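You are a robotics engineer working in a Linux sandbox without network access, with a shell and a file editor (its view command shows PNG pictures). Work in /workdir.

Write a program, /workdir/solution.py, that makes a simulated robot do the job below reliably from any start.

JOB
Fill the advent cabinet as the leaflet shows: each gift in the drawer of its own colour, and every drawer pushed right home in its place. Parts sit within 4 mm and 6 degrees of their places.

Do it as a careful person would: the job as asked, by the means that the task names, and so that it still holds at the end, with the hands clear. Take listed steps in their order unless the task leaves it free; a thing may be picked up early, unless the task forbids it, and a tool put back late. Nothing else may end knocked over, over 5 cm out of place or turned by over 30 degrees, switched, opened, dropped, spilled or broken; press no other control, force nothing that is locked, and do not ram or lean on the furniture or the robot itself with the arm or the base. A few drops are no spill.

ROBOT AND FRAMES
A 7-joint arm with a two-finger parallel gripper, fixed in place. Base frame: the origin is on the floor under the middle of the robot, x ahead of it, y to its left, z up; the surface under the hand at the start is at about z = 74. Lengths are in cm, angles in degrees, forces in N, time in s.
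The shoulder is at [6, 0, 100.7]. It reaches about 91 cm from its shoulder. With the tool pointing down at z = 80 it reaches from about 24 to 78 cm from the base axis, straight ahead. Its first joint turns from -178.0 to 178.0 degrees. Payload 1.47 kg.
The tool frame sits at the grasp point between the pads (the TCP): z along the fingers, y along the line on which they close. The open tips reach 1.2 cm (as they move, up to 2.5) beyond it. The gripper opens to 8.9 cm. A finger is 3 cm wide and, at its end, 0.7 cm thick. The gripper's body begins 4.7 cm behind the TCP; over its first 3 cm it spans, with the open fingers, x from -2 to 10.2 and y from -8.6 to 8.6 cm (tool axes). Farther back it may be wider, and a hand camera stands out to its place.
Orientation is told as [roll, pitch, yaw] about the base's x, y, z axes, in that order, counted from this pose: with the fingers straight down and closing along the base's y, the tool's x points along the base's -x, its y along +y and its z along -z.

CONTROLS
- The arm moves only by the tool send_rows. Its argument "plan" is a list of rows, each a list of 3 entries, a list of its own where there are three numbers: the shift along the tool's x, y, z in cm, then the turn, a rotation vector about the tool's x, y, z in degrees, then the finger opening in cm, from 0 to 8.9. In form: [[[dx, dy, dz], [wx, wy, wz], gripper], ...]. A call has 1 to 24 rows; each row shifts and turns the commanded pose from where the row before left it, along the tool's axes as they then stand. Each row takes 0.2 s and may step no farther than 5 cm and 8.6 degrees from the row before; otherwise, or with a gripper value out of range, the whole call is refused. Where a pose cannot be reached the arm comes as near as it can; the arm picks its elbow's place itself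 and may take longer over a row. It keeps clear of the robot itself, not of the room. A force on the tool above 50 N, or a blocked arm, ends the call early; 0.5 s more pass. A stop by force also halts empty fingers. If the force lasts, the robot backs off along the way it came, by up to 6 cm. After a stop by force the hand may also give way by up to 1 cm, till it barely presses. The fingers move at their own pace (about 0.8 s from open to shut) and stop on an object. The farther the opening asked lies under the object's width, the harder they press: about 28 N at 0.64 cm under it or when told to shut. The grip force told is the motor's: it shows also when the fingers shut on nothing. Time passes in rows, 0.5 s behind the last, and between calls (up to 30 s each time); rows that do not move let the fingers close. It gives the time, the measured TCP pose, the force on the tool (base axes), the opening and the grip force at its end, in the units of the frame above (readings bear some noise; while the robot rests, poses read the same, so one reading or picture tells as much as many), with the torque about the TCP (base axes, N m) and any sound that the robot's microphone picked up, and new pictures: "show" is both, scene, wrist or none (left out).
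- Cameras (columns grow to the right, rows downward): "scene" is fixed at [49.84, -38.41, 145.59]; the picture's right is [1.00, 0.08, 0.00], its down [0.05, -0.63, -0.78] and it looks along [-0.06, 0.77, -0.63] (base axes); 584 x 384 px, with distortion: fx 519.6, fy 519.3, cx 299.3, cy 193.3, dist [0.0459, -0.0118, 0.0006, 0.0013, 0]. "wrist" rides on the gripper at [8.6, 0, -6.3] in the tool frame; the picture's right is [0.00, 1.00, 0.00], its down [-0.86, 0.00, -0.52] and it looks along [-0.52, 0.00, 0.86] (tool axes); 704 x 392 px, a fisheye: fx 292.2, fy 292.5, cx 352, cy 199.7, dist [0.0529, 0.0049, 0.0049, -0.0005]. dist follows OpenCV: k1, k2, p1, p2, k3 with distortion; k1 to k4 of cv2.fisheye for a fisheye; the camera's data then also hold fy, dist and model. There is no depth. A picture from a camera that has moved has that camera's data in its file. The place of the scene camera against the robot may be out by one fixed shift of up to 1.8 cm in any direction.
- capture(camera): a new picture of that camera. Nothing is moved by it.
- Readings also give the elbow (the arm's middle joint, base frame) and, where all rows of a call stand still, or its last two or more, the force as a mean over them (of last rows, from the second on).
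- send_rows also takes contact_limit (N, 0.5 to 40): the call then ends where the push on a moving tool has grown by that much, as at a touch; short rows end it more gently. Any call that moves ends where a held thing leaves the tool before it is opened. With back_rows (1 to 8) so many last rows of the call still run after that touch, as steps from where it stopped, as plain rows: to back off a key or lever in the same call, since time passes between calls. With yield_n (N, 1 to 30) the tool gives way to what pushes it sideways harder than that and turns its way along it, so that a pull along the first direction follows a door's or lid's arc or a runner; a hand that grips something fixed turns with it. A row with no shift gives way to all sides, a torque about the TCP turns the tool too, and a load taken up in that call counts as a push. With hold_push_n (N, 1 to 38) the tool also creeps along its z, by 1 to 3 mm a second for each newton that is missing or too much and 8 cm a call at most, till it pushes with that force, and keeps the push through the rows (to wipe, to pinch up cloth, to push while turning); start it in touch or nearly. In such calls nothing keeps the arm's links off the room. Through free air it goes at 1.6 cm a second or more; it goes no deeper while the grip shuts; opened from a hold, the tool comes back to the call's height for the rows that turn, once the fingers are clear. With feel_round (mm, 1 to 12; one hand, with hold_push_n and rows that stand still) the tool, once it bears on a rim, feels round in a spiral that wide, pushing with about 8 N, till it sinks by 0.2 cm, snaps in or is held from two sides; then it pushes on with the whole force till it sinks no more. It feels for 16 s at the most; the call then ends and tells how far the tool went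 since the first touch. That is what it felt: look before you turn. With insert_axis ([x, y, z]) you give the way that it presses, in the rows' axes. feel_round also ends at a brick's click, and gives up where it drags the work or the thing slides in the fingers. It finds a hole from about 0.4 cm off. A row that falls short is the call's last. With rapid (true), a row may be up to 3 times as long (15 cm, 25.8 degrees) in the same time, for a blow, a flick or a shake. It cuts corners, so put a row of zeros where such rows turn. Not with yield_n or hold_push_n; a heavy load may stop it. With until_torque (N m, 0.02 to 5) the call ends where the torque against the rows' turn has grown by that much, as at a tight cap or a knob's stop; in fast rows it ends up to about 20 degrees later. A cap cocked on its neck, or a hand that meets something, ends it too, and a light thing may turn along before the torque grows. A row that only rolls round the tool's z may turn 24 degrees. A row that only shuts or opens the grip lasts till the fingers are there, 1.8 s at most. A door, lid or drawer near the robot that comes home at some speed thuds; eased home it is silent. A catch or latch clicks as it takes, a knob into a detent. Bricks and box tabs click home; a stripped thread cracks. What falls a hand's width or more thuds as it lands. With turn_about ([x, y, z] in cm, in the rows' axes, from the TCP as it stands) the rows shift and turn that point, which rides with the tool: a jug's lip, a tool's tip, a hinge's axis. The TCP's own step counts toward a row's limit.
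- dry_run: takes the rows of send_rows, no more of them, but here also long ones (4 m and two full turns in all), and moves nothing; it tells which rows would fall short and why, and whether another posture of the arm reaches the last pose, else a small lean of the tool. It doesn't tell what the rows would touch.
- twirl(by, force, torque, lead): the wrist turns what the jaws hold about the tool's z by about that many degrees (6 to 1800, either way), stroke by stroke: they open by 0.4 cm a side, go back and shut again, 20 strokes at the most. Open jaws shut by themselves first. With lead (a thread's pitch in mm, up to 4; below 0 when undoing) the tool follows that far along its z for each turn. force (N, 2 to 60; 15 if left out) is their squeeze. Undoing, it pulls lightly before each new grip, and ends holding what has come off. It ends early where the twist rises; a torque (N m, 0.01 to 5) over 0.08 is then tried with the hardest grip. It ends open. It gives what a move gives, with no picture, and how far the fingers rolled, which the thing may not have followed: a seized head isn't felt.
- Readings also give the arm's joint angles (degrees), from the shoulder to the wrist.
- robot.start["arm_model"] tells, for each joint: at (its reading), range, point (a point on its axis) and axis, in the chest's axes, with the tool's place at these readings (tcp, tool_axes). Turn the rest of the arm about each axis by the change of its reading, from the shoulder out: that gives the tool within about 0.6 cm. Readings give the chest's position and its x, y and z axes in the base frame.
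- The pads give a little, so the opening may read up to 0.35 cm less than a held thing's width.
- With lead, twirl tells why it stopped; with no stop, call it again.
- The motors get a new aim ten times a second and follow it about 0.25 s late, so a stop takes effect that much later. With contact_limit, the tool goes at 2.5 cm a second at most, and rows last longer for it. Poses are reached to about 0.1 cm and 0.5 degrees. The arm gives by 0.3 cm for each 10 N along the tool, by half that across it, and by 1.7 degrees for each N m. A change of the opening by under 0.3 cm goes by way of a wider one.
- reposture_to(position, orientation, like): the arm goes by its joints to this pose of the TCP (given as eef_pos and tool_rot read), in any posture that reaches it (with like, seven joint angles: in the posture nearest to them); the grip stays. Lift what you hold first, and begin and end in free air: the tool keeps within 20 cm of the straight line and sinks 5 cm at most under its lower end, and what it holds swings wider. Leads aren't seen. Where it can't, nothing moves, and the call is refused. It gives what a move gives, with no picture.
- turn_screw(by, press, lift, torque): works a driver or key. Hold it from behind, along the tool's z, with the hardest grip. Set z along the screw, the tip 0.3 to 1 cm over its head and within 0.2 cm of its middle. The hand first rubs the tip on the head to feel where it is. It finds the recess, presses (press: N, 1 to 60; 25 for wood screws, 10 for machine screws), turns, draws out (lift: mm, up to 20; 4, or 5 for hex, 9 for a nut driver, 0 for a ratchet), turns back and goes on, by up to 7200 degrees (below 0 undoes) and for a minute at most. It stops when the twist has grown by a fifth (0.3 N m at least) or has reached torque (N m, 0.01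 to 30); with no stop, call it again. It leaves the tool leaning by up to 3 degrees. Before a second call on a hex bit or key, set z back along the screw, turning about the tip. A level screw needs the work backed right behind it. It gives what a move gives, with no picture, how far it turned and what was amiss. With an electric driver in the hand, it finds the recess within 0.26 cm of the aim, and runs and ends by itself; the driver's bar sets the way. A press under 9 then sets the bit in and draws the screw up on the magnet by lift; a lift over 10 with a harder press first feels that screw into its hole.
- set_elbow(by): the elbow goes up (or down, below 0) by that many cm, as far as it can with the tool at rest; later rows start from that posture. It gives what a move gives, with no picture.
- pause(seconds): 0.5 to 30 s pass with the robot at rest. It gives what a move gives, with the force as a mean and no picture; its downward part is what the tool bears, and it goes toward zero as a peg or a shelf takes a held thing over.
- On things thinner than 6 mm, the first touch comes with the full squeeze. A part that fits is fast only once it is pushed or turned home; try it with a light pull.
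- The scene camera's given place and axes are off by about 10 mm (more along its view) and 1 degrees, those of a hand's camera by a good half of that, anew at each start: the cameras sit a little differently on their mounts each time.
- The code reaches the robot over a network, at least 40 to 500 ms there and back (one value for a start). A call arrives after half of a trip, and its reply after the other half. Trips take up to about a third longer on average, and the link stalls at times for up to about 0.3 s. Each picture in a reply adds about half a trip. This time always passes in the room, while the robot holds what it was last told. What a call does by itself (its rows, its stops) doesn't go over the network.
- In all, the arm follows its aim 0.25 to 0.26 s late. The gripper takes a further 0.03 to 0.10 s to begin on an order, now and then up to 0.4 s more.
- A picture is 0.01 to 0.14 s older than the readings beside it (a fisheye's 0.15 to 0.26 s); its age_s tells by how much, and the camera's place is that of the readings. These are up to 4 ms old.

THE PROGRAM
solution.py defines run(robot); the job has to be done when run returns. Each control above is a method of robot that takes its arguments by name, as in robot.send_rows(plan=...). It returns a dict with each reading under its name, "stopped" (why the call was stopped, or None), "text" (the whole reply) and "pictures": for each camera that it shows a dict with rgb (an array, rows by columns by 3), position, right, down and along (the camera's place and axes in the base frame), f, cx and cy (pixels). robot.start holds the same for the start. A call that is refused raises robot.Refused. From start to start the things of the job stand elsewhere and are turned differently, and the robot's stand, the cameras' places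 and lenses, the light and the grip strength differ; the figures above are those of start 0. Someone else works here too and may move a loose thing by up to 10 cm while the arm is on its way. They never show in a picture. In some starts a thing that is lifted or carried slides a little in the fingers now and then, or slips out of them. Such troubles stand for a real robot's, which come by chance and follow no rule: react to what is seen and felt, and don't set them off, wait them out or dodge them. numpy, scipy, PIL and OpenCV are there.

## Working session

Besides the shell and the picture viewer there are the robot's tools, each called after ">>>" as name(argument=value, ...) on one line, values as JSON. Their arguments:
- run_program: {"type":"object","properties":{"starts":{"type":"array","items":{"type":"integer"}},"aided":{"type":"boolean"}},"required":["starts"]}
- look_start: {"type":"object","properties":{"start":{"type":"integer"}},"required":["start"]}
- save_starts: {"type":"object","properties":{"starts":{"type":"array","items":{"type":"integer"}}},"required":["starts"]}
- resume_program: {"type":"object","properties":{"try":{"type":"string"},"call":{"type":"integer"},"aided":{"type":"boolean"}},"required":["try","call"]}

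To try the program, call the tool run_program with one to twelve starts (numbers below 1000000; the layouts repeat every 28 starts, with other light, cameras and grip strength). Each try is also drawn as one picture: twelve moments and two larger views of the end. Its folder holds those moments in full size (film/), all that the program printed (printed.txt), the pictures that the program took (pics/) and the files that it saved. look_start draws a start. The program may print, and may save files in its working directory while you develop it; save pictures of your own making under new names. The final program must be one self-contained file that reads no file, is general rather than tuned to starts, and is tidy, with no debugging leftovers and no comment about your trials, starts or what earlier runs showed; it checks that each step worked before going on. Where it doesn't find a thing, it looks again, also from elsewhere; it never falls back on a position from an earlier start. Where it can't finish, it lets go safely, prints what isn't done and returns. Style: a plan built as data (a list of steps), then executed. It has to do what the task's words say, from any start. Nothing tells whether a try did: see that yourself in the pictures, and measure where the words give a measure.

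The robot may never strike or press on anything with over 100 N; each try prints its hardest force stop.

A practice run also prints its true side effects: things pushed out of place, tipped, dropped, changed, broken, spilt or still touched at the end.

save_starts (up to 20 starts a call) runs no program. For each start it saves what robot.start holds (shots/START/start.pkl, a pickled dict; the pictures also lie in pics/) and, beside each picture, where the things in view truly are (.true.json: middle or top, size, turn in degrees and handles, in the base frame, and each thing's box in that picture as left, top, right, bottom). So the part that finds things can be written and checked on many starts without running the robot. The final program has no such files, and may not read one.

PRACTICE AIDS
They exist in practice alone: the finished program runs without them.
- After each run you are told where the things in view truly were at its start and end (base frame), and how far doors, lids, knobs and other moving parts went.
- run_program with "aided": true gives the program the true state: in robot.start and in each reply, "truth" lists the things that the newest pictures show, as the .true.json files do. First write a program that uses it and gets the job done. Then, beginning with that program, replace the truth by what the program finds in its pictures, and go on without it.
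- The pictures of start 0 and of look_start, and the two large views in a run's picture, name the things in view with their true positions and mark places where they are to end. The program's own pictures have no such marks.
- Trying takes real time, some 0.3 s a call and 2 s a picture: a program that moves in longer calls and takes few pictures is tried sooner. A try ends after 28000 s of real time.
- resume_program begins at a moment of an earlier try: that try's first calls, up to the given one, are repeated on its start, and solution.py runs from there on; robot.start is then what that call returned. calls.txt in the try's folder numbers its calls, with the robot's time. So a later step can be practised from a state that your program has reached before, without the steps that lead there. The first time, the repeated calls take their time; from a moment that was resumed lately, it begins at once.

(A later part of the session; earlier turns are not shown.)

```bash
cd /workdir && cat src/h_job.py
```

```text
# ---------------------------------------------------------------- handling things

# Where the hand looks over the table from: radius, bearing, height, pitch and spin.
LOOKOUTS = [(43, 50, 103, 38, 0), (47, 88, 103, 31, 0), (67, 80, 106, 22, 0), (70, 54, 106, 20, 0),
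            (68, 26, 106, 24, 0), (46, 10, 103, 35, 0), (46, 55, 103, 25, -100)]
FURTHER_LOOKOUTS = [(42, -25, 103, 25, 0), (66, -5, 106, 25, 0), (40, 30, 104, 0, 0), (40, 75, 104, 0, 0),
                    (64, 100, 106, 25, 0), (50, 100, 103, 25, 0)]

# Sideways and upward shifts tried, one after the other, where a drawer meets the rim of its cell.
NUDGES = [(0, 0), (0, 0.12), (0, -0.12), (0.15, 0), (-0.15, 0), (0, 0.25), (0, -0.22)]


class Setback(Exception):
    """Something didn't go as planned; the hand is free to move, and the step can be tried again."""


class Handler:
    """Looks for things, picks them up and puts them down."""

    def __init__(self, robot):
        self.arm, self.kinematics = Arm(robot), Kinematics(robot.start)
        self.world = World(self.arm)
        self.planner = Planner(self.kinematics, self.world)
        self.load = self.grip = self.taken_from = self.aim = None
        self.given_up = set()

    # ---- moving

    def move(self, poses, pace=4.0, swing=8.4, **options):
        """Follow the poses. Gives False if something stopped the arm; a lost load is a setback."""
        world = self.world
        contents = [gift for gift in world.gifts.values() if self.load and gift.holder is self.load]
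        if contents:
            pace, swing = min(pace, 1.6), min(swing, 2.6)
        arrived = self.arm.follow(poses, pace, swing, **options)
        has_left = "left the tool" in (self.arm.reading["stopped"] or "")
        if self.load and (has_left or self.arm.opening < 0.5 * self.grip.width):
            lost, self.load = self.load, None
            for thing in (*contents, lost):
                thing.lose()
            # A gift that may have ended in its drawer is looked for there before the whole table is searched.
            self.given_up.update(contents, [lost] if lost in world.gifts.values() and self.is_over_drawer(lost) else [])
            self.arm.set_grip(self.grip.opening)
            raise Setback(f"the {lost.name} slipped out of the fingers")
        return arrived

    def is_over_drawer(self, gift):
        drawer = self.world.drawers[gift.colour]
        return drawer.pose is not None and np.linalg.norm(drawer.place - gift.lost_at[-1]) < 15

    def check_weight(self):
        """Let the cabinet go where it has slid down in the fingers and stands again."""
        cabinet = self.world.cabinet
        if self.load is cabinet:
            self.arm.rest(4)
            if -self.arm.reading["wrist_force"][2] < CABINET_WEIGHT / 2:
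                self.let_go(self.grip.opening)
                self.move([above(self.arm.pose)], 2)
                cabinet.lose()
                raise Setback("the cabinet has slid down in the fingers")

    def check_load(self, view, limit):
        slid, turned = self.world.follow_load(self.load, view)
        if slid > limit or turned > 10:
            raise Setback(f"the {self.load.name} has slid in the fingers")

    def way_to(self, goal, opening):
        """A free way to a pose. Fingers that have far to go close before it, or open after it."""
        widths = (self.grip.width,) if self.load else (opening, self.arm.opening)
        return self.planner.route(goal, min(max(widths), min(widths) + 1), self.load)

    def travel(self, goal, opening=None):
        """Go to a pose, and see to the arm's posture before and after; empty fingers take the opening."""
        arm = self.arm
        arm.lift_elbow()
        if not self.load and self.twist(arm.pose) > 70 and gap(arm.pose, goal) > 10:
            self.straighten()
        self.take_way(goal, opening)
        if not self.load:
            self.straighten()
            if apart(arm.pose, goal)[0] > 1:
                self.take_way(goal, opening)

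    def take_way(self, goal, opening):
        """Follow a free way to a pose, or go back along it where the arm is stopped."""
        arm, legs = self.arm, self.way_to(goal, opening)
        if legs is None and self.back_out():
            legs = self.way_to(goal, opening)
        if legs is None:
            raise Setback("there is no free way")
        if not self.load and opening < arm.opening - 1:
            arm.set_grip(opening)
        elif not self.load and opening < arm.opening + 1:
            arm.grip = opening
        # A leg's last pose comes twice, so that the corner isn't cut.
        starts = [arm.pose] + [leg[-1] for leg in legs]
        way = [T for start, leg in zip(starts, legs) if max(apart(start, leg[-1])) > 0.3 for T in (*leg, leg[-1])]
        arrived = self.move(way[:-1], **({"contact_limit": 4} if self.load is self.world.cabinet else {}))
        self.check_weight()
        if not arrived:
            reached = np.argmin([gap(T, arm.pose) for T in way])
            self.move([starts[0], *way[:reached]][::-1])
            if self.load is not self.world.cabinet:
                self.straighten()
            raise Setback("the arm was stopped on its way")
        if not self.load and arm.grip != opening:
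            arm.set_grip(opening)

    def twist(self, T):
        """How far elbow and wrist are from their plain posture for a pose."""
        plain, joints = self.kinematics.posture(T), self.arm.joints
        return abs(joints[2]) if plain is None else np.abs(plain - joints)[[2, 4]].max()

    def can_pass(self, poses, margin):
        obstacles = self.planner.obstacles([self.load] if self.load else [])
        return all(self.planner.has_room(T, self.arm.opening, self.load, obstacles, margin) for T in poses)

    def back_out(self):
        """Draw the hand back the way it comes to a grip: leaning, it may have no room to rise straight."""
        way = line(self.arm.pose, above(self.arm.pose, HOVER - LIFT), 2)
        return self.arm.pose[2, 3] < BOARD_Z + 2 * HOVER and self.can_pass(way, 0.1) and self.move(way)

    def swing_to(self, T):
        """Take the plain posture for a pose by the joints. Gives False if there is no room for that."""
        plain = self.kinematics.posture(T)
        if plain is None or plain[5] < 15:
            return False
        swing = [self.kinematics.forward(joints)[0] for joints in np.linspace(self.arm.joints, plain, 9)[1:-1]]
        return self.can_pass(swing, 1.5) and self.arm.reposture(T, plain)

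    def straighten(self):
        """Bring elbow and wrist back to their plain posture where they have wandered off.

        If need be the hand goes up for that; and outward, where the robot's own body keeps it from rising.
        """
        here = self.arm.pose
        if self.twist(here) < 30 or self.swing_to(here) or self.twist(here) < 70:
            return
        radius, bearing, z, *lean = self.kinematics.parameters(here)
        for least_radius, aside, height in ((0, 0, 102), (50, -8, 104), (56, -16, 110)):
            T = self.kinematics.from_parameters(max(radius, least_radius), bearing + aside, max(z, height), *lean)
            if self.can_pass(line(self.arm.pose, T), 0.5):
                self.move([T])
            if self.swing_to(T):
                return

    def feel_down(self, T, limit=4.0):
        """Come down to a pose, the last of it slowly. Gives how far over it something stopped the hand."""
        self.move(line(self.arm.pose, above(T, 0.8), 0.5) + line(above(T, 0.8), T, 0.17), contact_limit=limit)
        return self.arm.pose[2, 3] - T[2, 3]

    # ---- looking

    def look(self):
        """Take a picture and bring the world up to date with it; a part that has gone from sight is a setback."""
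        view = self.world.picture()
        missing = self.world.missing()
        self.world.review(view)
        for thing in self.world.missing():
            if thing not in missing:
                raise Setback(f"the {thing.name} is no longer where it was")
            if thing.colour:
                self.world.find(thing, [view])
        return view

    def lookout(self, radius, bearing, z, pitch, spin):
        return pose(self.kinematics.cartesian(radius, bearing, z), hand(bearing + spin, pitch))

    def views_from(self, lookouts):
        """Pictures from those of the lookouts that the hand can get to."""
        for goal in itertools.starmap(self.lookout, lookouts):
            if self.way_to(goal, WIDE_OPEN):
                self.travel(goal, WIDE_OPEN)
                yield self.world.picture()

    def travel_to_one_of(self, goals, opening=None):
        self.travel(next((goal for goal in goals if self.way_to(goal, opening)), goals[0]), opening)

    def lookouts_over(self, place):
        radius, bearing = self.kinematics.polar(place)
        return [(np.clip(radius - 6, 42, 66), bearing, 99, 25, 0), (np.clip(radius, 44, 68), bearing - 12, 102, 10, 40)]

    def survey(self):
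        """Look over the whole table, learn the camera's place and find all things."""
        world, first = self.world, self.lookout(*LOOKOUTS[0])
        if not self.way_to(first, WIDE_OPEN) or abs(self.arm.joints[6]) > 150:
            self.arm.reposture(first, self.kinematics.posture(first))
        views = list(self.views_from(LOOKOUTS))
        if not world.find(world.board, views):
            views += self.views_from(FURTHER_LOOKOUTS)
            if not world.find(world.board, views):
                raise Setback("the board isn't to be seen")
        world.calibrate([world.board], views, [10, 7, 4, 3])
        for thing in world.missing():
            world.find(thing, views)
        level = [d for d in world.drawers.values() if d.pose is not None and self.planner.is_flat(d)]
        world.calibrate([world.board, *level], views, [4, 3, 3])
        if world.cabinet.pose is not None:
            fit([world.cabinet], views, world.known(), [4, 3, 3])
        self.search()

    def search(self):
        """Look for what is missing: first round the place where it was lost, then from all the lookouts."""
        world = self.world
        wanted = [t for t in world.missing() if t not in self.given_up]
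        near = [at for t in wanted[:2] if t.lost_at for at in self.lookouts_over(t.lost_at[-1])[::-1]]
        views = []
        for view in self.views_from(near + LOOKOUTS + FURTHER_LOOKOUTS if wanted else []):
            views.append(view)
            world.review(view)
            for thing in world.missing():
                if thing.colour or len(views) > 1:
                    any(world.find(thing, some) for some in (views, [view])[:len(views)])
            if set(world.missing()) <= self.given_up:
                return
        self.given_up.update(world.missing())

    def locate(self, thing):
        """Make sure that a thing's place is known, by a new search if need be."""
        if thing.pose is None:
            self.given_up.discard(thing)
            del thing.lost_at[:-1]
            self.search()
        if thing.pose is None:
            raise Setback(f"the {thing.name} isn't to be seen")

    def look_again(self, part):
        """Correct a part's place from right above it."""
        world, views = self.world, list(self.views_from(self.lookouts_over(part.place)))
        if views and not world.find(part, views) and overlap(part, views, world.besides(part)).seen > 0.8:
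            part.lose()
            raise Setback(f"the {part.name} is no longer where it was")

    def inspect(self, thing):
        """Look closely at the thing under the hand; from two sides where one view may mislead."""
        views = [self.look()]
        if thing is self.world.cabinet:
            self.world.follow_cabinet(views[0])
        else:
            at_edge = abs(board_margin(self.world.board, thing.place)) < thing.shape.high[1] + 0.3
            if at_edge or thing.shape is PARCEL or thing.is_base_up or not is_level(thing):
                here = self.arm.pose
                asides = [shifted(here @ pose(by), Z * 2) for by in ((0, 6.5, 0), (0, -6.5, 0), (-5, 0, 0))]
                self.travel_to_one_of(asides + [here], self.arm.grip)
                views.append(self.look())
            if not self.world.find(thing, views):
                thing.lose()
        if thing.pose is None:
            raise Setback(f"the {thing.name} is no longer where it was")
        return views[0]

    # ---- gripping

    def reach_for(self, thing, choose):
        """Bring the hand over a thing and look at it, till the move that choose() gives can start from there."""
        move = choose()
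        for _ in range(4):
            if move is None:
                break
            self.aim = self.planner.gripping(thing, move.grip)
            self.travel(above(self.aim), move.grip.opening)
            place = thing.place
            view = self.inspect(thing)
            move = choose()
            if move and np.linalg.norm(thing.place - place) < 1.5:
                return move, view
        raise Setback(f"the {thing.name} can't be gripped as it lies")

    def pick(self, thing, grip):
        T = self.aim = self.planner.gripping(thing, grip)
        distance, angle = apart(self.arm.pose, above(T))
        if distance > 1 or angle > 6 or abs(grip.opening - self.arm.grip) > 0.05:
            self.travel(above(T), grip.opening)
        else:
            self.move([above(T)])
        if self.feel_down(T) > 0.45:
            self.move([above(T)], 2)
            raise Setback(f"the fingers met something on their way to the {thing.name}")
        self.arm.settle(T, 0.17)
        self.arm.set_grip(0)
        if not -0.35 < self.arm.opening - grip.width < 0.3 or self.arm.opening < 0.15:
            self.arm.set_grip(max(grip.opening, self.arm.opening + 0.6))
            self.move([above(T)], 2)
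            raise Setback(f"the fingers didn't close squarely on the {thing.name}")
        # The pads centre the thing and square it up; along them it stays where it was.
        offset = inverse(self.arm.pose) @ thing.pose
        square = inverse(grip.pose)
        offset[1, 3], offset[:3, :3] = square[1, 3], align(offset[:3, :3] @ grip.pose[:3, 1], Y) @ offset[:3, :3]
        self.load, self.grip, self.taken_from, self.aim = thing, grip, thing.pose, None
        thing.put(self.arm.pose @ offset, self.arm)
        self.move([shifted(self.arm.pose, Z * LIFT)], 0.6)
        self.check_weight()

    def let_go(self, opening, holder=None):
        thing, T = self.load, self.load.pose
        self.arm.set_grip(opening)
        thing.put(T, holder)
        self.load = None

    def set_down(self, target, wary=True):
        """Carry the load to a pose on the board and leave it there; if wary, not where it touches down too early."""
        thing, heavy = self.load, self.load is self.world.cabinet
        T = self.aim = target @ inverse(thing.offset)
        self.travel_to_one_of([above(T, LIFT if heavy else LIFT + 2), above(T)])
        if self.feel_down(shifted(T, -0.1 * Z), 9.0 if heavy else 3.0) > 1.2 and wary and not heavy:
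< truncated lines 306-401 >
... self.arm.follow([above(self.arm.pose, max(2, 98 - self.arm.pose[2, 3]))], 0.5, contact_limit=8)


# ---------------------------------------------------------------- the steps of the job

class Job(Handler):
    """Each step has an action, and a test of whether it is done."""

    def __init__(self, robot):
        super().__init__(robot)
        self.homes = {colour: cell(column, row) for colour, _, column, row in LEAFLET_STEPS}
        self.stand, self.centred, self.checked = None, set(), False

    def is_surveyed(self):
        return self.world.board.pose is not None and self.world.cabinet.pose is not None

    def cabinet_stands(self):
        now = self.world.cabinet.pose
        return now is not None and self.stand is not None and max(apart(now, self.stand)) < 2

    def is_packed(self, colour):
        return self.world.gifts[colour].is_packed

    def is_centred(self, colour):
        return colour in self.centred

    def is_slid_in(self, colour):
        return self.world.drawers[colour].holder is self.world.cabinet

    def standing_out(self, colour):
        return self.homes[colour][1, 3] - self.world.drawers[colour].offset[1, 3]

    def is_home(self, colour):
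        return self.is_slid_in(colour) and self.standing_out(colour) < 0.22

    def is_checked(self):
        return self.checked

    def grip_choice(self, part, grips):
        """Gives a function that picks the best usable one of the grips."""
        def choose():
            usable = self.planner.usable_grips(part, grips) if self.planner.is_flat(part) else ()
            return next((Move(grip, None) for grip in usable), None)

        return choose

    def stand_cabinet(self):
        """See to it that the cabinet stands where its cells can be reached and, if it can, shuts no part in."""
        cabinet = self.world.cabinet
        self.locate(cabinet)
        stuck = self.planner.shut_in(cabinet, cabinet.pose)
        while stuck and self.planner.cabinet_move(stuck)[0] is None:
            stuck.pop()
        if stuck or not self.planner.is_workable(cabinet.pose):
            self.move_cabinet(stuck)
        if self.planner.is_workable(cabinet.pose):
            self.stand = cabinet.pose

    def look_into(self, colour):
        """Look straight down into a drawer for its gift. One that doesn't stand where it was put counts as dropped."""
        drawer, gift = self.world.drawers[colour], self.world.gifts[colour]
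        self.make_ready(drawer)
        _, view = self.reach_for(drawer, self.grip_choice(drawer, front_grips()[:1]))
        if not self.world.follow_gift(colour, view) and gift.is_packed:
            gift.lose()
            self.given_up.add(gift)
            raise Setback(f"the {gift.name} doesn't stand in its drawer")

    def feel_into(self, drawer, gift):
        """Whether the shut fingertips meet something of a gift's size in a drawer."""
        self.make_ready(drawer)
        move, _ = self.reach_for(drawer, self.grip_choice(drawer, touch_grips(gift)))
        T = shifted(drawer.pose @ move.grip.pose, -0.6 * Z)
        self.travel(above(T, 3), 0)
        is_empty = self.move([T], 0.17, contact_limit=2.5)
        self.move([above(T, 3), above(T)], 1.5)
        return not is_empty

    def tip_out(self, drawer):
        """Empty a drawer with its rim just over the board, and put it back. Gives the place where it was emptied."""
        planner, grips = self.planner, pouring_grips()

        def can_be_taken(there, obstacles):
            return planner.has_grip(there, grips, obstacles)

        if not can_be_taken(drawer, None):
            self.carry(drawer, lambda: planner.move_to_spot(drawer, Z, can_be_taken))
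        pouring = planner.pouring(drawer, grips[0])
        if pouring is None:
            raise Setback(f"there is no spot to empty the {drawer.name}")
        for part in pouring.crowd:
            self.relocate(part, pouring.room)
        move, _ = self.reach_for(drawer, self.grip_choice(drawer, grips))
        self.pick(drawer, move.grip)
        self.travel(pouring.way[0])
        self.move(pouring.way, 0.6, 2.6, contact_limit=6)
        self.move([shifted(T, Z * 4) for T in pouring.way[:0:-1]], 0.6, 4)
        self.set_down(self.taken_from)
        return pouring.landing

    def retrieve(self, gift):
        """Find a dropped gift. If it isn't on the table, feel for it in the drawers nearby and tip it out."""
        def distance(drawer):
            nearest = min((np.linalg.norm(drawer.place - lost) for lost in gift.lost_at), default=0)
            return nearest - 8 * (drawer.colour == gift.colour)

        self.given_up.discard(gift)
        self.search()
        if gift.pose is None:
            empty = [d for d in self.world.loose() if d.shape is DRAWER and not self.is_packed(d.colour)]
            for drawer in sorted((d for d in empty if distance(d) < 25), key=distance):
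                if self.feel_into(drawer, gift):
                    gift.lost_at.append(self.tip_out(drawer))
                    break

    def pack(self, colour):
        """Put a gift into the middle of its drawer. One that is missing may stand there already."""
        drawer, gift = self.world.drawers[colour], self.world.gifts[colour]
        self.centred.discard(colour)
        if gift.pose is None:
            self.look_into(colour)
            if gift.is_packed:
                return
            self.retrieve(gift)
        self.make_ready(drawer)
        self.make_ready(gift)
        move, _ = self.reach_for(gift, self.grip_choice(gift, top_grips(gift)))
        self.pick(gift, move.grip)
        drops = [Grip(T, move.grip.width, move.grip.width + 0.9) for T in drop_poses()]
        drop, view = self.reach_for(drawer, self.grip_choice(drawer, drops))
        self.check_load(view, 0.33)
        T = drawer.pose @ pose(Y * GIFT_BACK) @ drop.grip.pose
        T = T @ pose((-0.7 * gift.offset[0, 3], -np.clip(gift.offset[1, 3], -0.18, 0.18), 0))
        self.move([above(T), shifted(T, Z * 3)], 2)
        self.arm.settle(shifted(T, Z * 3), 0.15)
        if self.feel_down(T, 3.0) > 0.4:
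            self.move([above(T)], 2)
            raise Setback(f"the {gift.name} met the rim of its drawer")
        self.let_go(self.arm.opening + 0.5)
        gift.put(drawer.pose @ seat(gift), drawer)
        self.move([shifted(T, Z), above(T)], 1.5)

    def off_seat(self, colour):
        """How far and by what angle a packed gift is from where it should be."""
        offset = self.world.gifts[colour].offset
        return np.hypot(offset[0, 3], offset[1, 3] - GIFT_BACK), abs(heading(offset[:3, 0]))

    def centre(self, colour):
        """See where a gift has come to rest in its drawer, and draw it to the middle with the shut fingertips."""
        drawer, gift = self.world.drawers[colour], self.world.gifts[colour]
        for _ in range(0 if self.is_slid_in(colour) else 4):
            self.look_into(colour)
            distance, angle = self.off_seat(colour)
            if distance < 0.19 and angle < 3.2:
                self.centred.add(colour)
                return
            grip = next(self.planner.usable_grips(drawer, touch_grips(gift)), None)
            if grip is None:
                self.relocate(drawer)
                continue
            x, y, yaw = *gift.offset[:2, 3], np.clip(heading(gift.offset[:3, 0]), -14, 14)
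            start = pose((x / 2, (y - GIFT_BACK) / 2, 0), turn(Z, yaw / 2))
            end = seat(gift, y=GIFT_BACK) @ inverse(seat(gift, x, y, yaw)) @ start
            start, end = (drawer.pose @ T @ grip.pose for T in (start, end))
            self.travel(above(start, 3), 0)
            height = self.feel_down(shifted(start, -0.6 * Z), 2.5) - 0.6
            if abs(height) < 0.4:
                self.move([shifted(end, Z * height)], 0.12, swing=2, hold_push_n=3)
            self.move([above(self.arm.pose, 2), above(end)], 1.5)

    def slide_in(self, colour):
        """Take a filled drawer by its front and slide it well into its cell."""
        world, planner, drawer, home = self.world, self.planner, self.world.drawers[colour], self.homes[colour]
        grip, self.checked = front_grips()[0], False
        lane = planner.lane(world.cabinet.pose, home)
        sweep = [planner.hand_at(T, 5.8) for T in lane] + [drawer.at(T @ inverse(grip.pose)) for T in lane[:4]]
        for part in planner.touched(sweep, [t for t in world.loose() if t is not drawer], 0.6):
            self.relocate(part, sweep)
        for part in planner.shut_in(drawer, world.cabinet.pose @ home):
            self.relocate(part, sweep)
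        self.look_into(colour)
        self.pick(drawer, grip)
        self.check_load(self.look(), 0.7)
        self.travel(lane[1])
        for nudge in NUDGES:
            if self.try_cell(drawer, home @ pose((nudge[0], 0, nudge[1]))):
                break
        else:
            raise Setback(f"the {drawer.name} won't go into its cell")
        depth = (inverse(world.cabinet.pose @ home) @ drawer.pose)[1, 3]
        self.let_go(self.arm.opening + 0.8, world.cabinet)
        drawer.offset = home @ pose(Y * depth)
        self.move([world.cabinet.pose @ home @ push_pose(1 - depth)], 1.5)

    def try_cell(self, drawer, home):
        """Take aim and slide the held drawer in. Gives False, with the hand back, if it meets the cell's rim."""
        world, start = self.world, self.arm.pose
        view = self.look()
        world.follow_cabinet(view)
        if world.cabinet.pose is None:
            raise Setback("the cabinet is no longer where it was")
        self.check_load(view, 0.7)
        if self.is_centred(drawer.colour) and world.follow_gift(drawer.colour, view):
            distance, angle = self.off_seat(drawer.colour)
            if distance > 0.29 or angle > 4.8:
                self.centred.discard(drawer.colour)
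                raise Setback(f"the {drawer.colour} gift has slid in its drawer")

        def at(distance):
            return world.cabinet.pose @ home @ before_cell(distance) @ inverse(drawer.offset)

        def depth():
            return -(inverse(drawer.pose) @ world.cabinet.pose @ home @ before_cell(0))[1, 3]

        self.move([at(1.5), at(0.5)], 0.7)
        self.arm.settle(at(0.5), 0.1)
        self.move([at(-0.6)], 0.14, contact_limit=3)
        if depth() < 0.35:
            self.move([at(1), start], 1)
            return False
        for _ in range(4):
            way = [at(-d) for d in (1.5, SLIDE_IN) if d > depth()]
            if self.move(way, 0.25, contact_limit=3.5) or depth() > SLIDE_IN - 0.15:
                break
        if depth() < SLIDE_IN - 0.6:
            self.move([at(1), start], 0.5)
            return False
        return True

    def push_home(self, colour):
        """Ease a drawer home with the fingertips on both sides of its knob, and see that it is."""
        world, drawer = self.world, self.world.drawers[colour]

        def at(short):
            return world.cabinet.pose @ self.homes[colour] @ push_pose(short)

        ready = at(self.standing_out(colour) + 1)
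        if apart(self.arm.pose, ready)[0] > 1:
            self.travel(at(7), 2.1)
        self.arm.set_grip(2.1)
        self.move([ready], 1)
        self.arm.settle(ready, 0.17)
        self.move([at(0.6)], 0.35, contact_limit=5)
        self.move([at(-0.2)], 0.08, contact_limit=2.5)
        drawer.offset = self.homes[colour]
        self.move([at(2), at(7)], 2)
        self.see_drawers([colour])

    def see_drawers(self, colours):
        """See how far these drawers stand out of their cells."""
        world, view = self.world, self.look()
        world.follow_cabinet(view)
        if world.cabinet.pose is None:
            raise Setback("the cabinet is no longer where it was")
        for colour in colours:
            if not world.follow_drawer(world.drawers[colour], self.homes[colour], view) and self.is_slid_in(colour):
                world.drawers[colour].lose()
                raise Setback(f"the {colour} drawer isn't in its cell")

    def check(self):
        """Look at the cabinet's front once more, half by half; also for drawers that have gone from sight."""
        loose = [part.colour for part in self.world.loose() if part.shape is DRAWER]
        for columns in ((0, 1), (2, 3)):
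            middle = self.world.cabinet.pose @ cell(np.mean(columns), 1)
            self.travel_to_one_of([middle @ push_pose(short) for short in (9, 7, 5)], WIDE_OPEN)
            self.see_drawers([c for c, _, column, _ in LEAFLET_STEPS if column in columns and c not in loose])
        self.checked = True


# ---------------------------------------------------------------- the plan

Step = namedtuple("Step", "text action test arguments needs")
TRIES = (7, 12)   # how often a step is tried before the others go first, and in all


def make_plan():
    """The steps in the leaflet's order. A step can begin once the steps that it needs are done."""
    survey = Step("find the things", Job.survey, Job.is_surveyed, (), ())
    cabinet = Step("stand the cabinet on the board", Job.stand_cabinet, Job.cabinet_stands, (), (survey,))
    plan = [survey, cabinet]
    for colour, _, _, _ in LEAFLET_STEPS:
        pack = Step(f"put the {colour} gift into its drawer", Job.pack, Job.is_packed, (colour,), (survey,))
        centre = Step(f"centre the {colour} gift", Job.centre, Job.is_centred, (colour,), (pack,))
        slide = Step(f"slide the {colour} drawer into its cell", Job.slide_in, Job.is_slid_in, (colour,), (cabinet, pack))
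        push = Step(f"push the {colour} drawer home", Job.push_home, Job.is_home, (colour,), (cabinet, slide))
        plan += [pack, centre, slide, push]
    return plan + [Step("check the cabinet", Job.check, Job.is_checked, (), (cabinet,))]


def run(robot):
    job, plan, tries = Job(robot), make_plan(), Counter()

    def is_done(step):
        return step.test(job, *step.arguments)

    def open_steps():
        """Each time the first step that is open; one that a later mishap has undone comes up again."""
        for allowed in TRIES:
            job.planner.failures.clear()
            while due := [s for s in plan if tries[s] < allowed and all(map(is_done, s.needs)) and not is_done(s)]:
                yield due[0]

    upset = False
    for step in open_steps():
        tries[step] += 1
        try:
            if upset:
                job.regroup()
                upset = False
            if not is_done(step):
                print(step.text)
                step.action(job, *step.arguments)
        except Exception as trouble:
            # A setback, a refused call or anything unforeseen: the hand is freed and the table looked over again.
            print(f"  {trouble}")
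            upset = True
    job.withdraw()
    undone = [step.text for step in plan if not is_done(step)]
    print("Not done: " + "; ".join(undone) if undone else "The cabinet is filled.")
```

```bash
cd /workdir && sed -n 300,405p src/h_job.py
```

```text
    def set_down(self, target, wary=True):
        """Carry the load to a pose on the board and leave it there; if wary, not where it touches down too early."""
        thing, heavy = self.load, self.load is self.world.cabinet
        T = self.aim = target @ inverse(thing.offset)
        self.travel_to_one_of([above(T, LIFT if heavy else LIFT + 2), above(T)])
        if self.feel_down(shifted(T, -0.1 * Z), 9.0 if heavy else 3.0) > 1.2 and wary and not heavy:
            self.move([above(T)], 1)
            raise Setback(f"the {thing.name} touched down too early")
        self.aim = None
        self.let_go(self.grip.opening)
        thing.put(standing(thing.shape, target[:3, 3], levelled(thing.at(target)), BOARD_Z))
        self.move([above(T)], 2)

    def carry(self, thing, choose):
        """Make the move that choose() gives."""
        move, _ = self.reach_for(thing, choose)
        self.pick(thing, move.grip)
        self.set_down(move.target)

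    def relocate(self, part, keep_clear=(), waiting=()):
        """Move a part to a handier spot; whatever keeps the hand from it goes first, but not what waits for it."""
        if self.planner.relocation(part, keep_clear) is None:
            things, hands = self.planner.in_the_way(part, waiting)
            if not things:
                self.look_again(part)
            for other in things:
                if other is self.world.cabinet:
                    self.move_cabinet([*waiting, part])
                elif other.colour:
                    self.relocate(other, [*keep_clear, *hands], [*waiting, part])
        self.carry(part, lambda: self.planner.relocation(part, keep_clear))

    def make_ready(self, part):
        for _ in range(6):
            self.locate(part)
            if self.planner.is_ready(part, self.planner.obstacles([part])):
                return
            self.relocate(part)
        raise Setback(f"the {part.name} won't stand where it can be used")

    def move_cabinet(self, stuck):
        """Lift the cabinet by its gable and stand it on the board, facing the robot and clear of the stuck parts."""
        cabinet = self.world.cabinet
        move, crowd = self.planner.cabinet_move(stuck)
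        if move is None:
            raise Setback("there is no spot for the cabinet")
        room = Thing("room", CABINET_ROOM, T=move.target)
        for part in crowd:
            self.relocate(part, [room], stuck)
        self.carry(cabinet, lambda: move)
        self.see_cabinet()

    def see_cabinet(self):
        """Look at the cabinet's front from a little way off."""
        cabinet = self.world.cabinet
        self.travel_to_one_of([cabinet.pose @ pose((0, -back, z), hand(90, pitch))
                               for back, z, pitch in ((9, 19, 45), (8, 19, 30), (6, 20, 15))], WIDE_OPEN)
        self.world.follow_cabinet(self.look())
        if cabinet.pose is None:
            raise Setback("the cabinet is no longer where it was")

    def put_load_down(self):
        """Leave what is held at a free spot, the same way up; failing that, where it was taken from."""
        load, planner = self.load, self.planner
        grips = [self.grip._replace(pose=inverse(load.offset)), self.grip]
        if load is self.world.cabinet:
            moves = (planner.cabinet_move(self.world.loose(), grip)[0] for grip in grips)
        else:
            moves = (planner.move_to_spot(load, upward_axis(load), accept, held_by=grip)
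                     for grip in grips for accept in (planner.is_ready, anywhere))
        targets = (move.target for move in moves if move and self.way_to(above(move.target @ grips[0].pose), None))
        self.set_down(next(targets, self.taken_from), wary=False)

    def regroup(self):
        """After a setback: put down what is held, look round the hand's place, and find what is missing."""
        world = self.world
        if world.board.pose is None:
            return
        if self.aim is not None:
            self.planner.failures.append(self.aim)
            self.aim = None
        if self.load:
            view = world.picture()
            world.review(view)
            if self.load.shape is DRAWER:
                world.follow_load(self.load, view)
            self.put_load_down()
        for view in self.views_from(self.lookouts_over(self.arm.pose[:3, 3])[:1]):
            world.review(view)
            for part in world.missing():
                if part.colour:
                    world.find(part, [view])
        self.search()

    def withdraw(self):
        """Let go of anything still held, on whatever lies below, and lift the hand clear."""
        if self.load:
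            self.load.put(self.load.pose, self.arm)
            self.arm.follow([shifted(self.arm.pose, Z * (TABLE_Z - self.load.bottom))], 0.4, contact_limit=8)
            self.let_go(self.arm.opening + 1)
            self.arm.follow([above(self.arm.pose)], 2)
        self.arm.follow([above(self.arm.pose, max(2, 98 - self.arm.pose[2, 3]))], 0.5, contact_limit=8)


# ---------------------------------------------------------------- the steps of the job
```

```bash
cd /workdir && cat src/g_planner.py
```

```text
# ---------------------------------------------------------------- planning grips and ways

HOVER = 7.0            # the hand looks at a thing from this far over its grip
LIFT = 1.8             # a thing is lifted this far, and higher only where its way needs it
FRONT_PITCH = 30.0     # the hand's lean while it works at the cabinet's front
LOOK_GAP = 3.5         # a held drawer waits this far before its cell while the camera takes aim
SLIDE_IN = 3.6         # how far a drawer is slid into its cell before it is let go
GIFT_BITE = 0.7        # how much of a gift the fingertips cover to put it in
TIPS_IN_DRAWER = 0.6   # fingers that hold a gift fit this far into a drawer
POURING_TILTS = (60, 75, 90, 100, 107, 113)
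GIFT_BACK = 0.1        # a gift is put this far behind the middle, since it lags as its drawer is pushed home

# The space that parts are kept out of where the cabinet is to stand.
CABINET_ROOM = Shape([box(both(15), (-2, 16), (0, 12))], 2.0)

Grip = namedtuple("Grip", "pose width opening")
Move = namedtuple("Move", "grip target")
Pouring = namedtuple("Pouring", "way landing room crowd")

# Grips on a loose part: the hand's pitch, and how far the fingertips' middle is off the part's along z and x.
BITES = [(0, 0.3, 0), (15, 0.3, 0.4), (-15, 0.3, -0.4), (30, 0.3, 0.8), (0, -0.25, 0), (-30, 0.3, -0.8),
         (45, 0.3, 1.1), (15, -0.36, 0.9), (30, -0.5, 1.0), (45, 0, 0.5), (-30, -0.12, 0.1), (60, -0.35, 0.25)]


def above(T, height=None):
    """The pose over a grip from which the hand looks and comes down; the gable's grip is high already."""
    height = height or (HOVER if T[2, 3] < BOARD_Z + 12 else HOVER - 2)
    back = Z - T[:3, 2]
    return shifted(T, back * height / back[2])


def grips_at(tips, R, width):
    """A grip with the middle of the fingertips at a place, for a roomy and for a narrow approach."""
    T = pose(tips - R[:, 2] * tip_reach(width), R)
    return [Grip(T, width, round(width + room, 1)) for room in (1.7, 0.9)]


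def width_along(shape, axis):
    return np.ptp(shape.body_corners @ axis)


def loose_grips(part):
    """Grips on a part however it lies, in its own frame."""
    up = part.pose[2, :3]
    axes = [X, Y, Z]
    if part.shape in (REEL, POT):
        first = heading(up) + 90
        axes = [turn(Z, first + a) @ X for a in range(0, 180, 30)] + [Z]
    grips = []
    for y in [sign * axis for axis in axes for sign in (1, -1) if abs(axis @ up) < 0.55]:
        z = unit(y * (y @ up) - up)
        for pitch, deep, aside in BITES:
            R = np.array([np.cross(y, z), y, z]).T @ turn(Y, pitch)
            over_knob = part.shape is DRAWER and y[1] != 0
            tips = Z * 0.4 if over_knob else R @ (aside, 0, deep)
            grips += grips_at(tips, R, width_along(part.shape, y))
    return grips


def release_pose(part, spot, grip):
    """Where a part is let go to end on a spot: tilted by up to 15 degrees, if that spares the hand a steep lean."""
    T = spot @ grip.pose
    pitch = heading((-T[2, 2], T[2, 0]))
    R = turn(T[:3, 1], np.clip(np.clip(pitch, -30, 45) - pitch, -15, 15)) @ spot[:3, :3]
    return standing(part.shape, spot[:3, 3], R, BOARD_Z)


def grips_for(part, up):
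    """Those grips on a loose part with which it can be set down with this axis up."""
    def will_do(grip):
        x, y, z = up @ grip.pose[:3, :3]
        if z > 0 or abs(y) > 0.55 or not -0.73 < x < 0.88:
            return False
        T = release_pose(part, pose(R=align(up, Z)), grip) @ grip.pose
        return apply(T, hand_shape(round(grip.width, 1)).corners)[:, 2].min() > BOARD_Z + 0.15

    return list(filter(will_do, loose_grips(part)))


def top_grips(gift):
    """Grips on the very top of an upright gift, across that side which goes along the drawer."""
    step = {PARCEL: 180, CUBE: 90}.get(gift.shape, 30)
    tips = Z * (gift.shape.high[2] - GIFT_BITE)
    return [g for a in range(0, 360, step) for g in grips_at(tips, hand(a), width_along(gift.shape, hand(a)[:, 1]))]


def front_grips():
    """Grips on the front of a drawer's sides, which leave the rest free to go into a cell."""
    R = hand(90, FRONT_PITCH)
    w, d, h = DRAWER_SIZE
    corner = R[:, 0] * FINGER_HALF_WIDTH
    return grips_at(np.array([0, d / 2 - SLIDE_IN - 0.25 - corner[1], 0.4 - h / 2 + corner[2]]), R, w)


def pouring_grips():
    """Grips on a drawer from low in front, from which the hand can swing over and tip it out backward."""
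    return grips_at(np.array([0, -1.2, 0]), hand(90, 60), DRAWER_SIZE[0])


def gable_grips():
    tips = np.array([0, BODY_DEPTH - GABLE_THICKNESS / 2, GABLE_TOP - 3.6])
    return [Grip(pose(tips - hand(a, p)[:, 2] * tip_reach(0.4), hand(a, p)), GABLE_THICKNESS, 3.0)
            for p in (0, 15, 30, 45) for a in (0, 180)]


def drop_poses():
    """The hand's poses, in a drawer's frame, at which it lets a gift go."""
    return [pose(Z * (DRAWER_SIZE[2] / 2 - TIPS_IN_DRAWER + tip_reach(2.5)), hand(a)) for a in (0, 180)]


def touch_grips(gift):
    """Shut fingers on the top of a gift that stands in the middle of a drawer, in the drawer's frame."""
    top = seat(gift)[2, 3] + gift.shape.high[2]
    return [Grip(pose(Z * (top + tip_reach(0)), hand(a)), 0, 0) for a in range(0, 360, 90)]


def push_pose(short):
    """The hand's pose, in the frame of a drawer that is home, with the fingers so far short of its front."""
    R = hand(90, FRONT_PITCH)
    return pose(np.array([0, -DRAWER_SIZE[1] / 2 - short, 0.2]) - R @ (FINGER_HALF_WIDTH, 0, tip_reach(2.1)), R)


def before_cell(distance):
    """A drawer's pose, in the frame of its home, with its back so far before the cabinet's front.

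    It clears the cell's rim and then comes down to the floor: rubbing the ceiling would drag the cabinet along.
    """
    return pose((0, -DRAWER_SIZE[1] - HOME_DEPTH - distance, 0.12 if distance > -1 else 0))


def anywhere(*_):
    return True


class Planner:
    """Finds grips, spots and ways that the arm can reach without touching anything."""

    def __init__(self, kinematics, world):
        self.kinematics, self.world = kinematics, world
        self.failures = []

    def obstacles(self, but=()):
        return [t for t in self.world.known()
                if t not in but and t.holder not in but and t.holder is not self.world.arm and not t.is_packed]

    def touched(self, bodies, obstacles, margin):
        """The obstacles that one of the bodies comes too near to."""
        return [t for t in obstacles
                if any(is_near(body, t, 2 * margin + 0.2 if t.shape is LEAFLET else margin) for body in bodies)]

    def hand_at(self, T, opening):
        return Thing("hand", hand_shape(round(opening, 1)), T=T)

    def is_clear(self, T, opening, obstacles, margin=0.3):
        body = self.hand_at(T, opening)
        floors = [t for t in (self.world.table, self.world.board) if t.pose is not None]
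        return not self.touched([body], floors, 0.15) and not any(self.touched([body], [t], margin) for t in obstacles)

    def can_descend(self, T, grip, obstacles):
        """Whether the hand can come down to a pose from above, and close or open there."""
        if T[2, 2] > 0 or abs(self.kinematics.parameters(T)[5]) > 170 or self.kinematics.stretch(above(T)) > FULL_STRETCH:
            return False
        way = [T] + line(T, above(T), 2.4)
        margin = 0.15 + (grip.opening - grip.width) / 5
        if not (self.is_clear(T, grip.width, [], margin)
                and all(self.is_clear(P, grip.opening, obstacles, margin) for P in way)
                and self.is_clear(way[-1], grip.opening, obstacles, 1.0)):
            return False
        postures = self.kinematics.track([way[-1], T])
        return postures is not None and all(joints[5] > 6 and abs(joints[6]) < 165 for joints in postures)

    def strain(self, T):
        """How awkward a pose is for the arm."""
        radius, _, _, roll, pitch, spin = self.kinematics.parameters(T)
        bearing = self.kinematics.polar(apply(T, (0, 0, -WRIST_LENGTH)))[1]
        return (np.hypot(roll, pitch) / 12 + (spin / 110) ** 4 + (max(0, abs(radius - 53) - 8) / 7) ** 2
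                + max(0, bearing - 92) / 4)

    def failures_at(self, T):
        """How often things have gone wrong with the hand bound for about this pose."""
        return sum(np.allclose(T[:3, 3], F[:3, 3], atol=1) and apart(T, F)[1] < 20 for F in self.failures)

    def gripping(self, thing, grip):
        """The hand's pose for a grip. To reach a far gable it leans a little; the cabinet follows as it is lifted."""
        T = thing.pose @ grip.pose
        is_far = thing.shape is CABINET and self.kinematics.stretch(above(T)) > FULL_STRETCH - 0.3
        return self.kinematics.leaning(T, 6) if is_far else T

    def usable_grips(self, thing, grips, obstacles=None):
        """Those of the grips with which the hand can take a thing, the best first; none that has failed twice."""
        obstacles = self.obstacles([thing]) if obstacles is None else obstacles
        now = self.kinematics.parameters(self.world.arm.pose)[5]

        def cost(grip):
            T = thing.pose @ grip.pose
            return (self.strain(T) + abs(self.kinematics.parameters(T)[5] - now) / 150 + 3 * self.failures_at(T)
                    + 3 * (grip.opening - grip.width < 1.2) + 2 * (grip.width > 5) + abs(T[2, 1]) * 3
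                    + apply(T, Z * tip_reach(grip.width))[2])

        return (g for g in sorted(grips, key=cost) for T in [self.gripping(thing, g)]
                if self.failures_at(T) < 2 and self.can_descend(T, g, obstacles))

    def has_grip(self, thing, grips, obstacles=None):
        return next(self.usable_grips(thing, grips, obstacles), None) is not None

    def is_flat(self, part):
        """Whether a part stands level, well on the board or well beside it."""
        margins = board_margin(self.world.board, apply(part.pose, part.shape.body_corners))
        return part.tilt < 1 and (margins.min() > -0.45 * part.shape.radius or margins.max() < -0.4)

    def is_ready(self, part, obstacles):
        """Whether a gift can be picked, or a drawer be filled and picked, right where it stands."""
        if not self.is_flat(part):
            return False
        if part.shape is not DRAWER:
            return self.has_grip(part, top_grips(part), obstacles)
        drops = [Grip(T, 2.7, 3.7) for T in drop_poses()]
        return (self.has_grip(part, front_grips()[:1], obstacles) and self.has_grip(part, drops, obstacles)
                and not self.touched([part], obstacles, 1.0))

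    def board_pose(self):
        """The board's pose, with its y axis away from the robot."""
        T = self.world.board.pose
        return T if T[:2, 1] @ (T[:2, 3] - self.kinematics.shoulder[:2]) > 0 else T @ pose(R=turn(Z, 180))

    def spots(self, part, up, obstacles):
        """Free poses on the board for a part with one of its axes up, the handiest first.

        They are turned to the same side of the arm as the board, which spares the wrist a swing on the way to a cell.
        """
        board, shape = self.board_pose(), part.shape
        side = np.copysign(1, self.kinematics.parameters(board @ pose(R=hand(90)))[5])
        half = np.array(BOARD_SIZE[:2]) / 2 - shape.radius - 0.5
        places = apply(board, [(x, y, 0) for x in np.linspace(*both(half[0]), 23)
                               for y in np.linspace(*both(half[1]), 10)])
        room = np.min([t.shape.hull.distance(apply(inverse(t.pose), places + Z * 2)) - 3 * (t.shape.radius > 10)
                       for t in obstacles], axis=0) - shape.high[1]
        radius, bearing = np.transpose([self.kinematics.polar(p) for p in places])
        cost = (np.linalg.norm(places - part.place, axis=1) / 15 + (np.maximum(0, np.abs(radius - 53) - 4) / 5) ** 2
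                + np.maximum(0, 5 - room) * 0.7 + np.maximum(0, bearing - 80) / 8)
        for failure in self.failures:
            cost += 1.5 * (np.linalg.norm((places - failure[:3, 3])[:, :2], axis=1) < 5)
        for i in [i for i in np.argsort(cost) if room[i] > 1.2][:120]:
            facing = self.kinematics.polar(places[i])[1] - 90
            for yaw in (0, 40, -40, 80, -80, 120, -120, 180):
                yield standing(shape, places[i], turn(Z, facing + side * yaw) @ align(up, Z), BOARD_Z)

    def move_to_spot(self, part, up, accept, keep_clear=(), held_by=None):
        """A grip and a free spot, with this axis of the part up, that accept(part there, obstacles) agrees to."""
        obstacles = self.obstacles([part])
        grips = [held_by] if held_by else list(itertools.islice(self.usable_grips(part, grips_for(part, up)), 6))
        for spot in self.spots(part, up, obstacles + list(keep_clear)) if grips else ():
            there = part.at(spot)
            if not self.touched([there], obstacles + list(keep_clear), 1.2):
                moves = (Move(grip, release_pose(part, spot, grip)) for grip in grips)
                move = next((m for m in moves if self.can_descend(m.target @ m.grip.pose, m.grip, obstacles)), None)
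                if move and accept(there, obstacles):
                    return move
        return None

    def relocation(self, part, keep_clear=()):
        """A move that makes a part ready, or brings it nearer to that. A toppled one is turned a quarter at a time."""
        axis = upward_axis(part)
        sides = [turn(Z, a) @ Y for a in range(0, 360, 30 if part.shape in (REEL, POT) else 90)]

        def can_be_turned(*ups):
            return lambda there, obstacles: any(self.has_grip(there, grips_for(there, up), obstacles) for up in ups)

        if axis[2] > 0:
            aims = [(Z, self.is_ready), (Z, anywhere)]
        elif axis[2] < 0:
            aims = [(side, can_be_turned(Z)) for side in sides] + [(axis, can_be_turned(*sides))]
        else:
            aims = [(Z, self.is_ready), (Z, anywhere), (axis, can_be_turned(Z))]
        aims.append((part.pose[2, :3], anywhere))
        return next(filter(None, (self.move_to_spot(part, *aim, keep_clear) for aim in aims)), None)

    def pouring(self, drawer, grip):
        """How to tip a drawer out just over the board with the fewest parts in the way; None if there is no spot."""
        fixed = [t for t in self.obstacles() if t.shape in (CABINET, LEAFLET)]
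        taking = [drawer, self.hand_at(drawer.pose @ grip.pose, grip.opening)]
        others, options = [t for t in self.world.loose() if t is not drawer], []
        for spot in self.spots(drawer, Z, fixed):
            landing = drawer.at(spot @ pose(Y * 3))
            if board_margin(self.world.board, landing.place) > 3 and not self.touched([landing], taking + fixed, 0.5):
                way = [standing(DRAWER, spot[:3, 3], spot[:3, :3] @ turn(X, -tilt), BOARD_Z + 0.3) @ grip.pose
                       for tilt in POURING_TILTS]
                room = [drawer.at(spot), landing, *(self.hand_at(T, grip.width) for T in way[::len(way) - 1])]
                crowd = self.touched(room, others, 0.7)
                options.append(Pouring([above(way[0], 3), *way], landing.place, room + taking, crowd))
        return next((o for o in sorted(options, key=lambda o: len(o.crowd))
                     if self.kinematics.track(o.way) and all(self.is_clear(T, grip.width, fixed) for T in o.way)), None)

    def in_the_way(self, part, stuck):
        """The fewest things, none of them stuck, that must go for the hand to take a part; and the hand's room."""
        movable = [part, *(t for t in self.world.loose() if t not in stuck)]
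        for standing_by in (self.obstacles(movable), self.obstacles([*movable, self.world.cabinet])):
            options = []
            for grip in itertools.islice(self.usable_grips(part, loose_grips(part), standing_by), 20):
                T = part.pose @ grip.pose
                hands = [self.hand_at(P, grip.opening) for P in (T, shifted(T, Z * 3.5), above(T))]
                things = self.touched(hands, self.obstacles([part, *stuck]), 1.0)
                options.append((list(dict.fromkeys(t.holder or t for t in things)), hands))
            options = [(things, hands) for things, hands in options if things]
            if options:
                return min(options, key=lambda o: len(o[0]))
        return [], []

    def lane(self, cabinet, home):
        """The hand's poses as it brings a drawer down before a cell, slides it in and pushes it home."""
        grip = front_grips()[0].pose
        way = [cabinet @ home @ before_cell(d) @ grip for d in (LOOK_GAP, 0.5, -SLIDE_IN)]
        return [shifted(way[0], Z * 4), *way, cabinet @ home @ push_pose(0)]

    def is_workable(self, T):
        """Whether a cabinet at this pose stands flat on the board with all of its cells in easy reach."""
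        plinth = apply(T, CABINET.solids[0].corners)
        lanes = [self.lane(T, cell(column, row)) for column in (0, 3) for row in (0, 1)]
        leaflet = [t for t in self.obstacles() if t.shape is LEAFLET]
        return (board_margin(self.world.board, plinth).min() > -0.5 and angle_between(T[:3, 2], Z) < 1.5
                and abs(self.kinematics.parameters(lanes[0][1])[5] + self.kinematics.parameters(lanes[3][1])[5]) < 110
                and all(self.kinematics.track(way) and self.is_clear(way[-1], 6, leaflet) for way in lanes))

    def shut_in(self, thing, T):
        """The loose parts that the cabinet or one of its drawers would keep the hand from, at this pose."""
        there, loose = thing.at(T), [t for t in self.world.loose() if t is not thing]
        fixed = self.obstacles([thing, *loose])
        return [part for part in self.touched([there], loose, 2 * thing.shape.radius)
                if not self.has_grip(part, loose_grips(part), [there, *fixed])
                and self.has_grip(part, loose_grips(part), fixed)]

    def cabinet_move(self, stuck=(), held_by=None):
        """A move that makes the cabinet workable and frees the stuck parts; and the few parts that must go first."""
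        cabinet, board = self.world.cabinet, self.board_pose()
        fixed = [t for t in self.obstacles([cabinet]) if t.shape is LEAFLET]
        grips = [held_by] if held_by else list(self.usable_grips(cabinet, gable_grips(), fixed))
        staying, options = [*stuck, *self.shut_in(cabinet, cabinet.pose)], []
        for x, y in itertools.product(range(-18, 19, 3), (7.2, 6.5, 4, 1.5)):
            there = cabinet.at(board @ pose((x, y, BOARD_SIZE[2])))
            crowd = [part for part in self.touched([there], self.world.loose(), 2.0) if part not in staying]
            if not self.touched([there], fixed, 1.5) and not self.touched([there], staying, 1.0):
                failures = sum(self.failures_at(there.pose @ grip.pose) for grip in grips)
                options.append((len(crowd) + abs(x) / 9 + (6.5 - y) / 4 + 3 * (y > 7) + failures, there, crowd))
        for _, there, crowd in sorted(options, key=lambda o: o[0]):
            grip = next((g for g in grips if self.can_descend(there.pose @ g.pose, g, fixed)), None)
            if grip and self.is_workable(there.pose):
                shut_in = self.shut_in(cabinet, there.pose)
                if not set(shut_in) & set(stuck):
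                    return Move(grip, there.pose), crowd + [part for part in shut_in if part not in crowd + staying]
        return None, []

    def detours(self, start, goal, load):
        """Places by which a load can go round a tall thing: the cabinet round the leaflet, a part round the cabinet."""
        cabinet, leaflet = self.world.cabinet, self.world.leaflet
        if load is cabinet:
            middle = between(start, goal, 0.5)[:3, 3]
            for room in (3, 6, 10) if leaflet.pose is not None else ():
                yield [middle + room * unit((middle - leaflet.place) * (X + Y))]
        elif load and cabinet.pose is not None:
            for room in (8, 13):
                corners = [c for c in apply(cabinet.pose, [(x, -room, 0) for x in both(PLINTH[0] / 2 + 5)])
                           if board_margin(self.world.board, c) > 5]
                corners.sort(key=lambda corner: np.linalg.norm(corner - start[:3, 3]))
                yield from (corners[:1], corners[1:], corners) if len(corners) == 2 else ()

    def route(self, goal, opening, load=None):
        """A free way to a pose that is low and short, as legs: straight up, across, and up or down. Else None."""
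        start, obstacles = self.world.arm.pose, self.obstacles([load] if load else [])
        level = load is not None and load.shape in (DRAWER, CABINET)
        lowest = start[2, 3] if load else max(start[2, 3], goal[2, 3])
        options = itertools.product(lowest + np.r_[0:8:1.5, 9:max(10, 112 - lowest):3],
                                    [[], *self.detours(start, goal, load)])

        def cost(option):
            height, via = option
            return height + lengths_along([p[:2] for p in (start[:, 3], *via, goal[:, 3])])[-1] / 5

        for height, via in sorted(options, key=cost):
            A, B = (self.kinematics.raised(T, height) for T in (start, goal))
            legs = [line(start, A), self.kinematics.arc(A, B, level, via), line(B, goal)]
            way = [T for leg in legs for T in leg if gap(T, start) > 0.8] or [goal]
            if all(self.is_passable(T, opening, load, obstacles, start, goal) for T in way):
                postures = self.kinematics.track(way)
                if postures and all(self.forearm_is_clear(q) for q in postures[::2]):
                    return legs
        return None

    def is_passable(self, T, opening, load, obstacles, start, goal):
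        """Whether the hand and its load have room at a pose of a way; less will do near its ends."""
        aside = min(np.linalg.norm((T - E)[:2, 3]) + apart(T, E)[1] / 5 for E in (start, goal))
        return self.has_room(T, opening, load, obstacles, min(1.2, 0.1 + 0.4 * aside))

    def has_room(self, T, opening, load, obstacles, margin):
        if load and self.touched([load.at(T @ load.offset)], [*obstacles, self.world.board], margin):
            return False
        return self.is_clear(T, opening, obstacles, margin)

    def forearm_is_clear(self, joints):
        points = np.linspace(*self.kinematics.forward(joints)[1][[3, 5]], 8)
        return all(t.shape.hull.distance(apply(inverse(t.pose), points)).min() > 6.5
                   for t in self.obstacles() if t.shape in (CABINET, LEAFLET))
```

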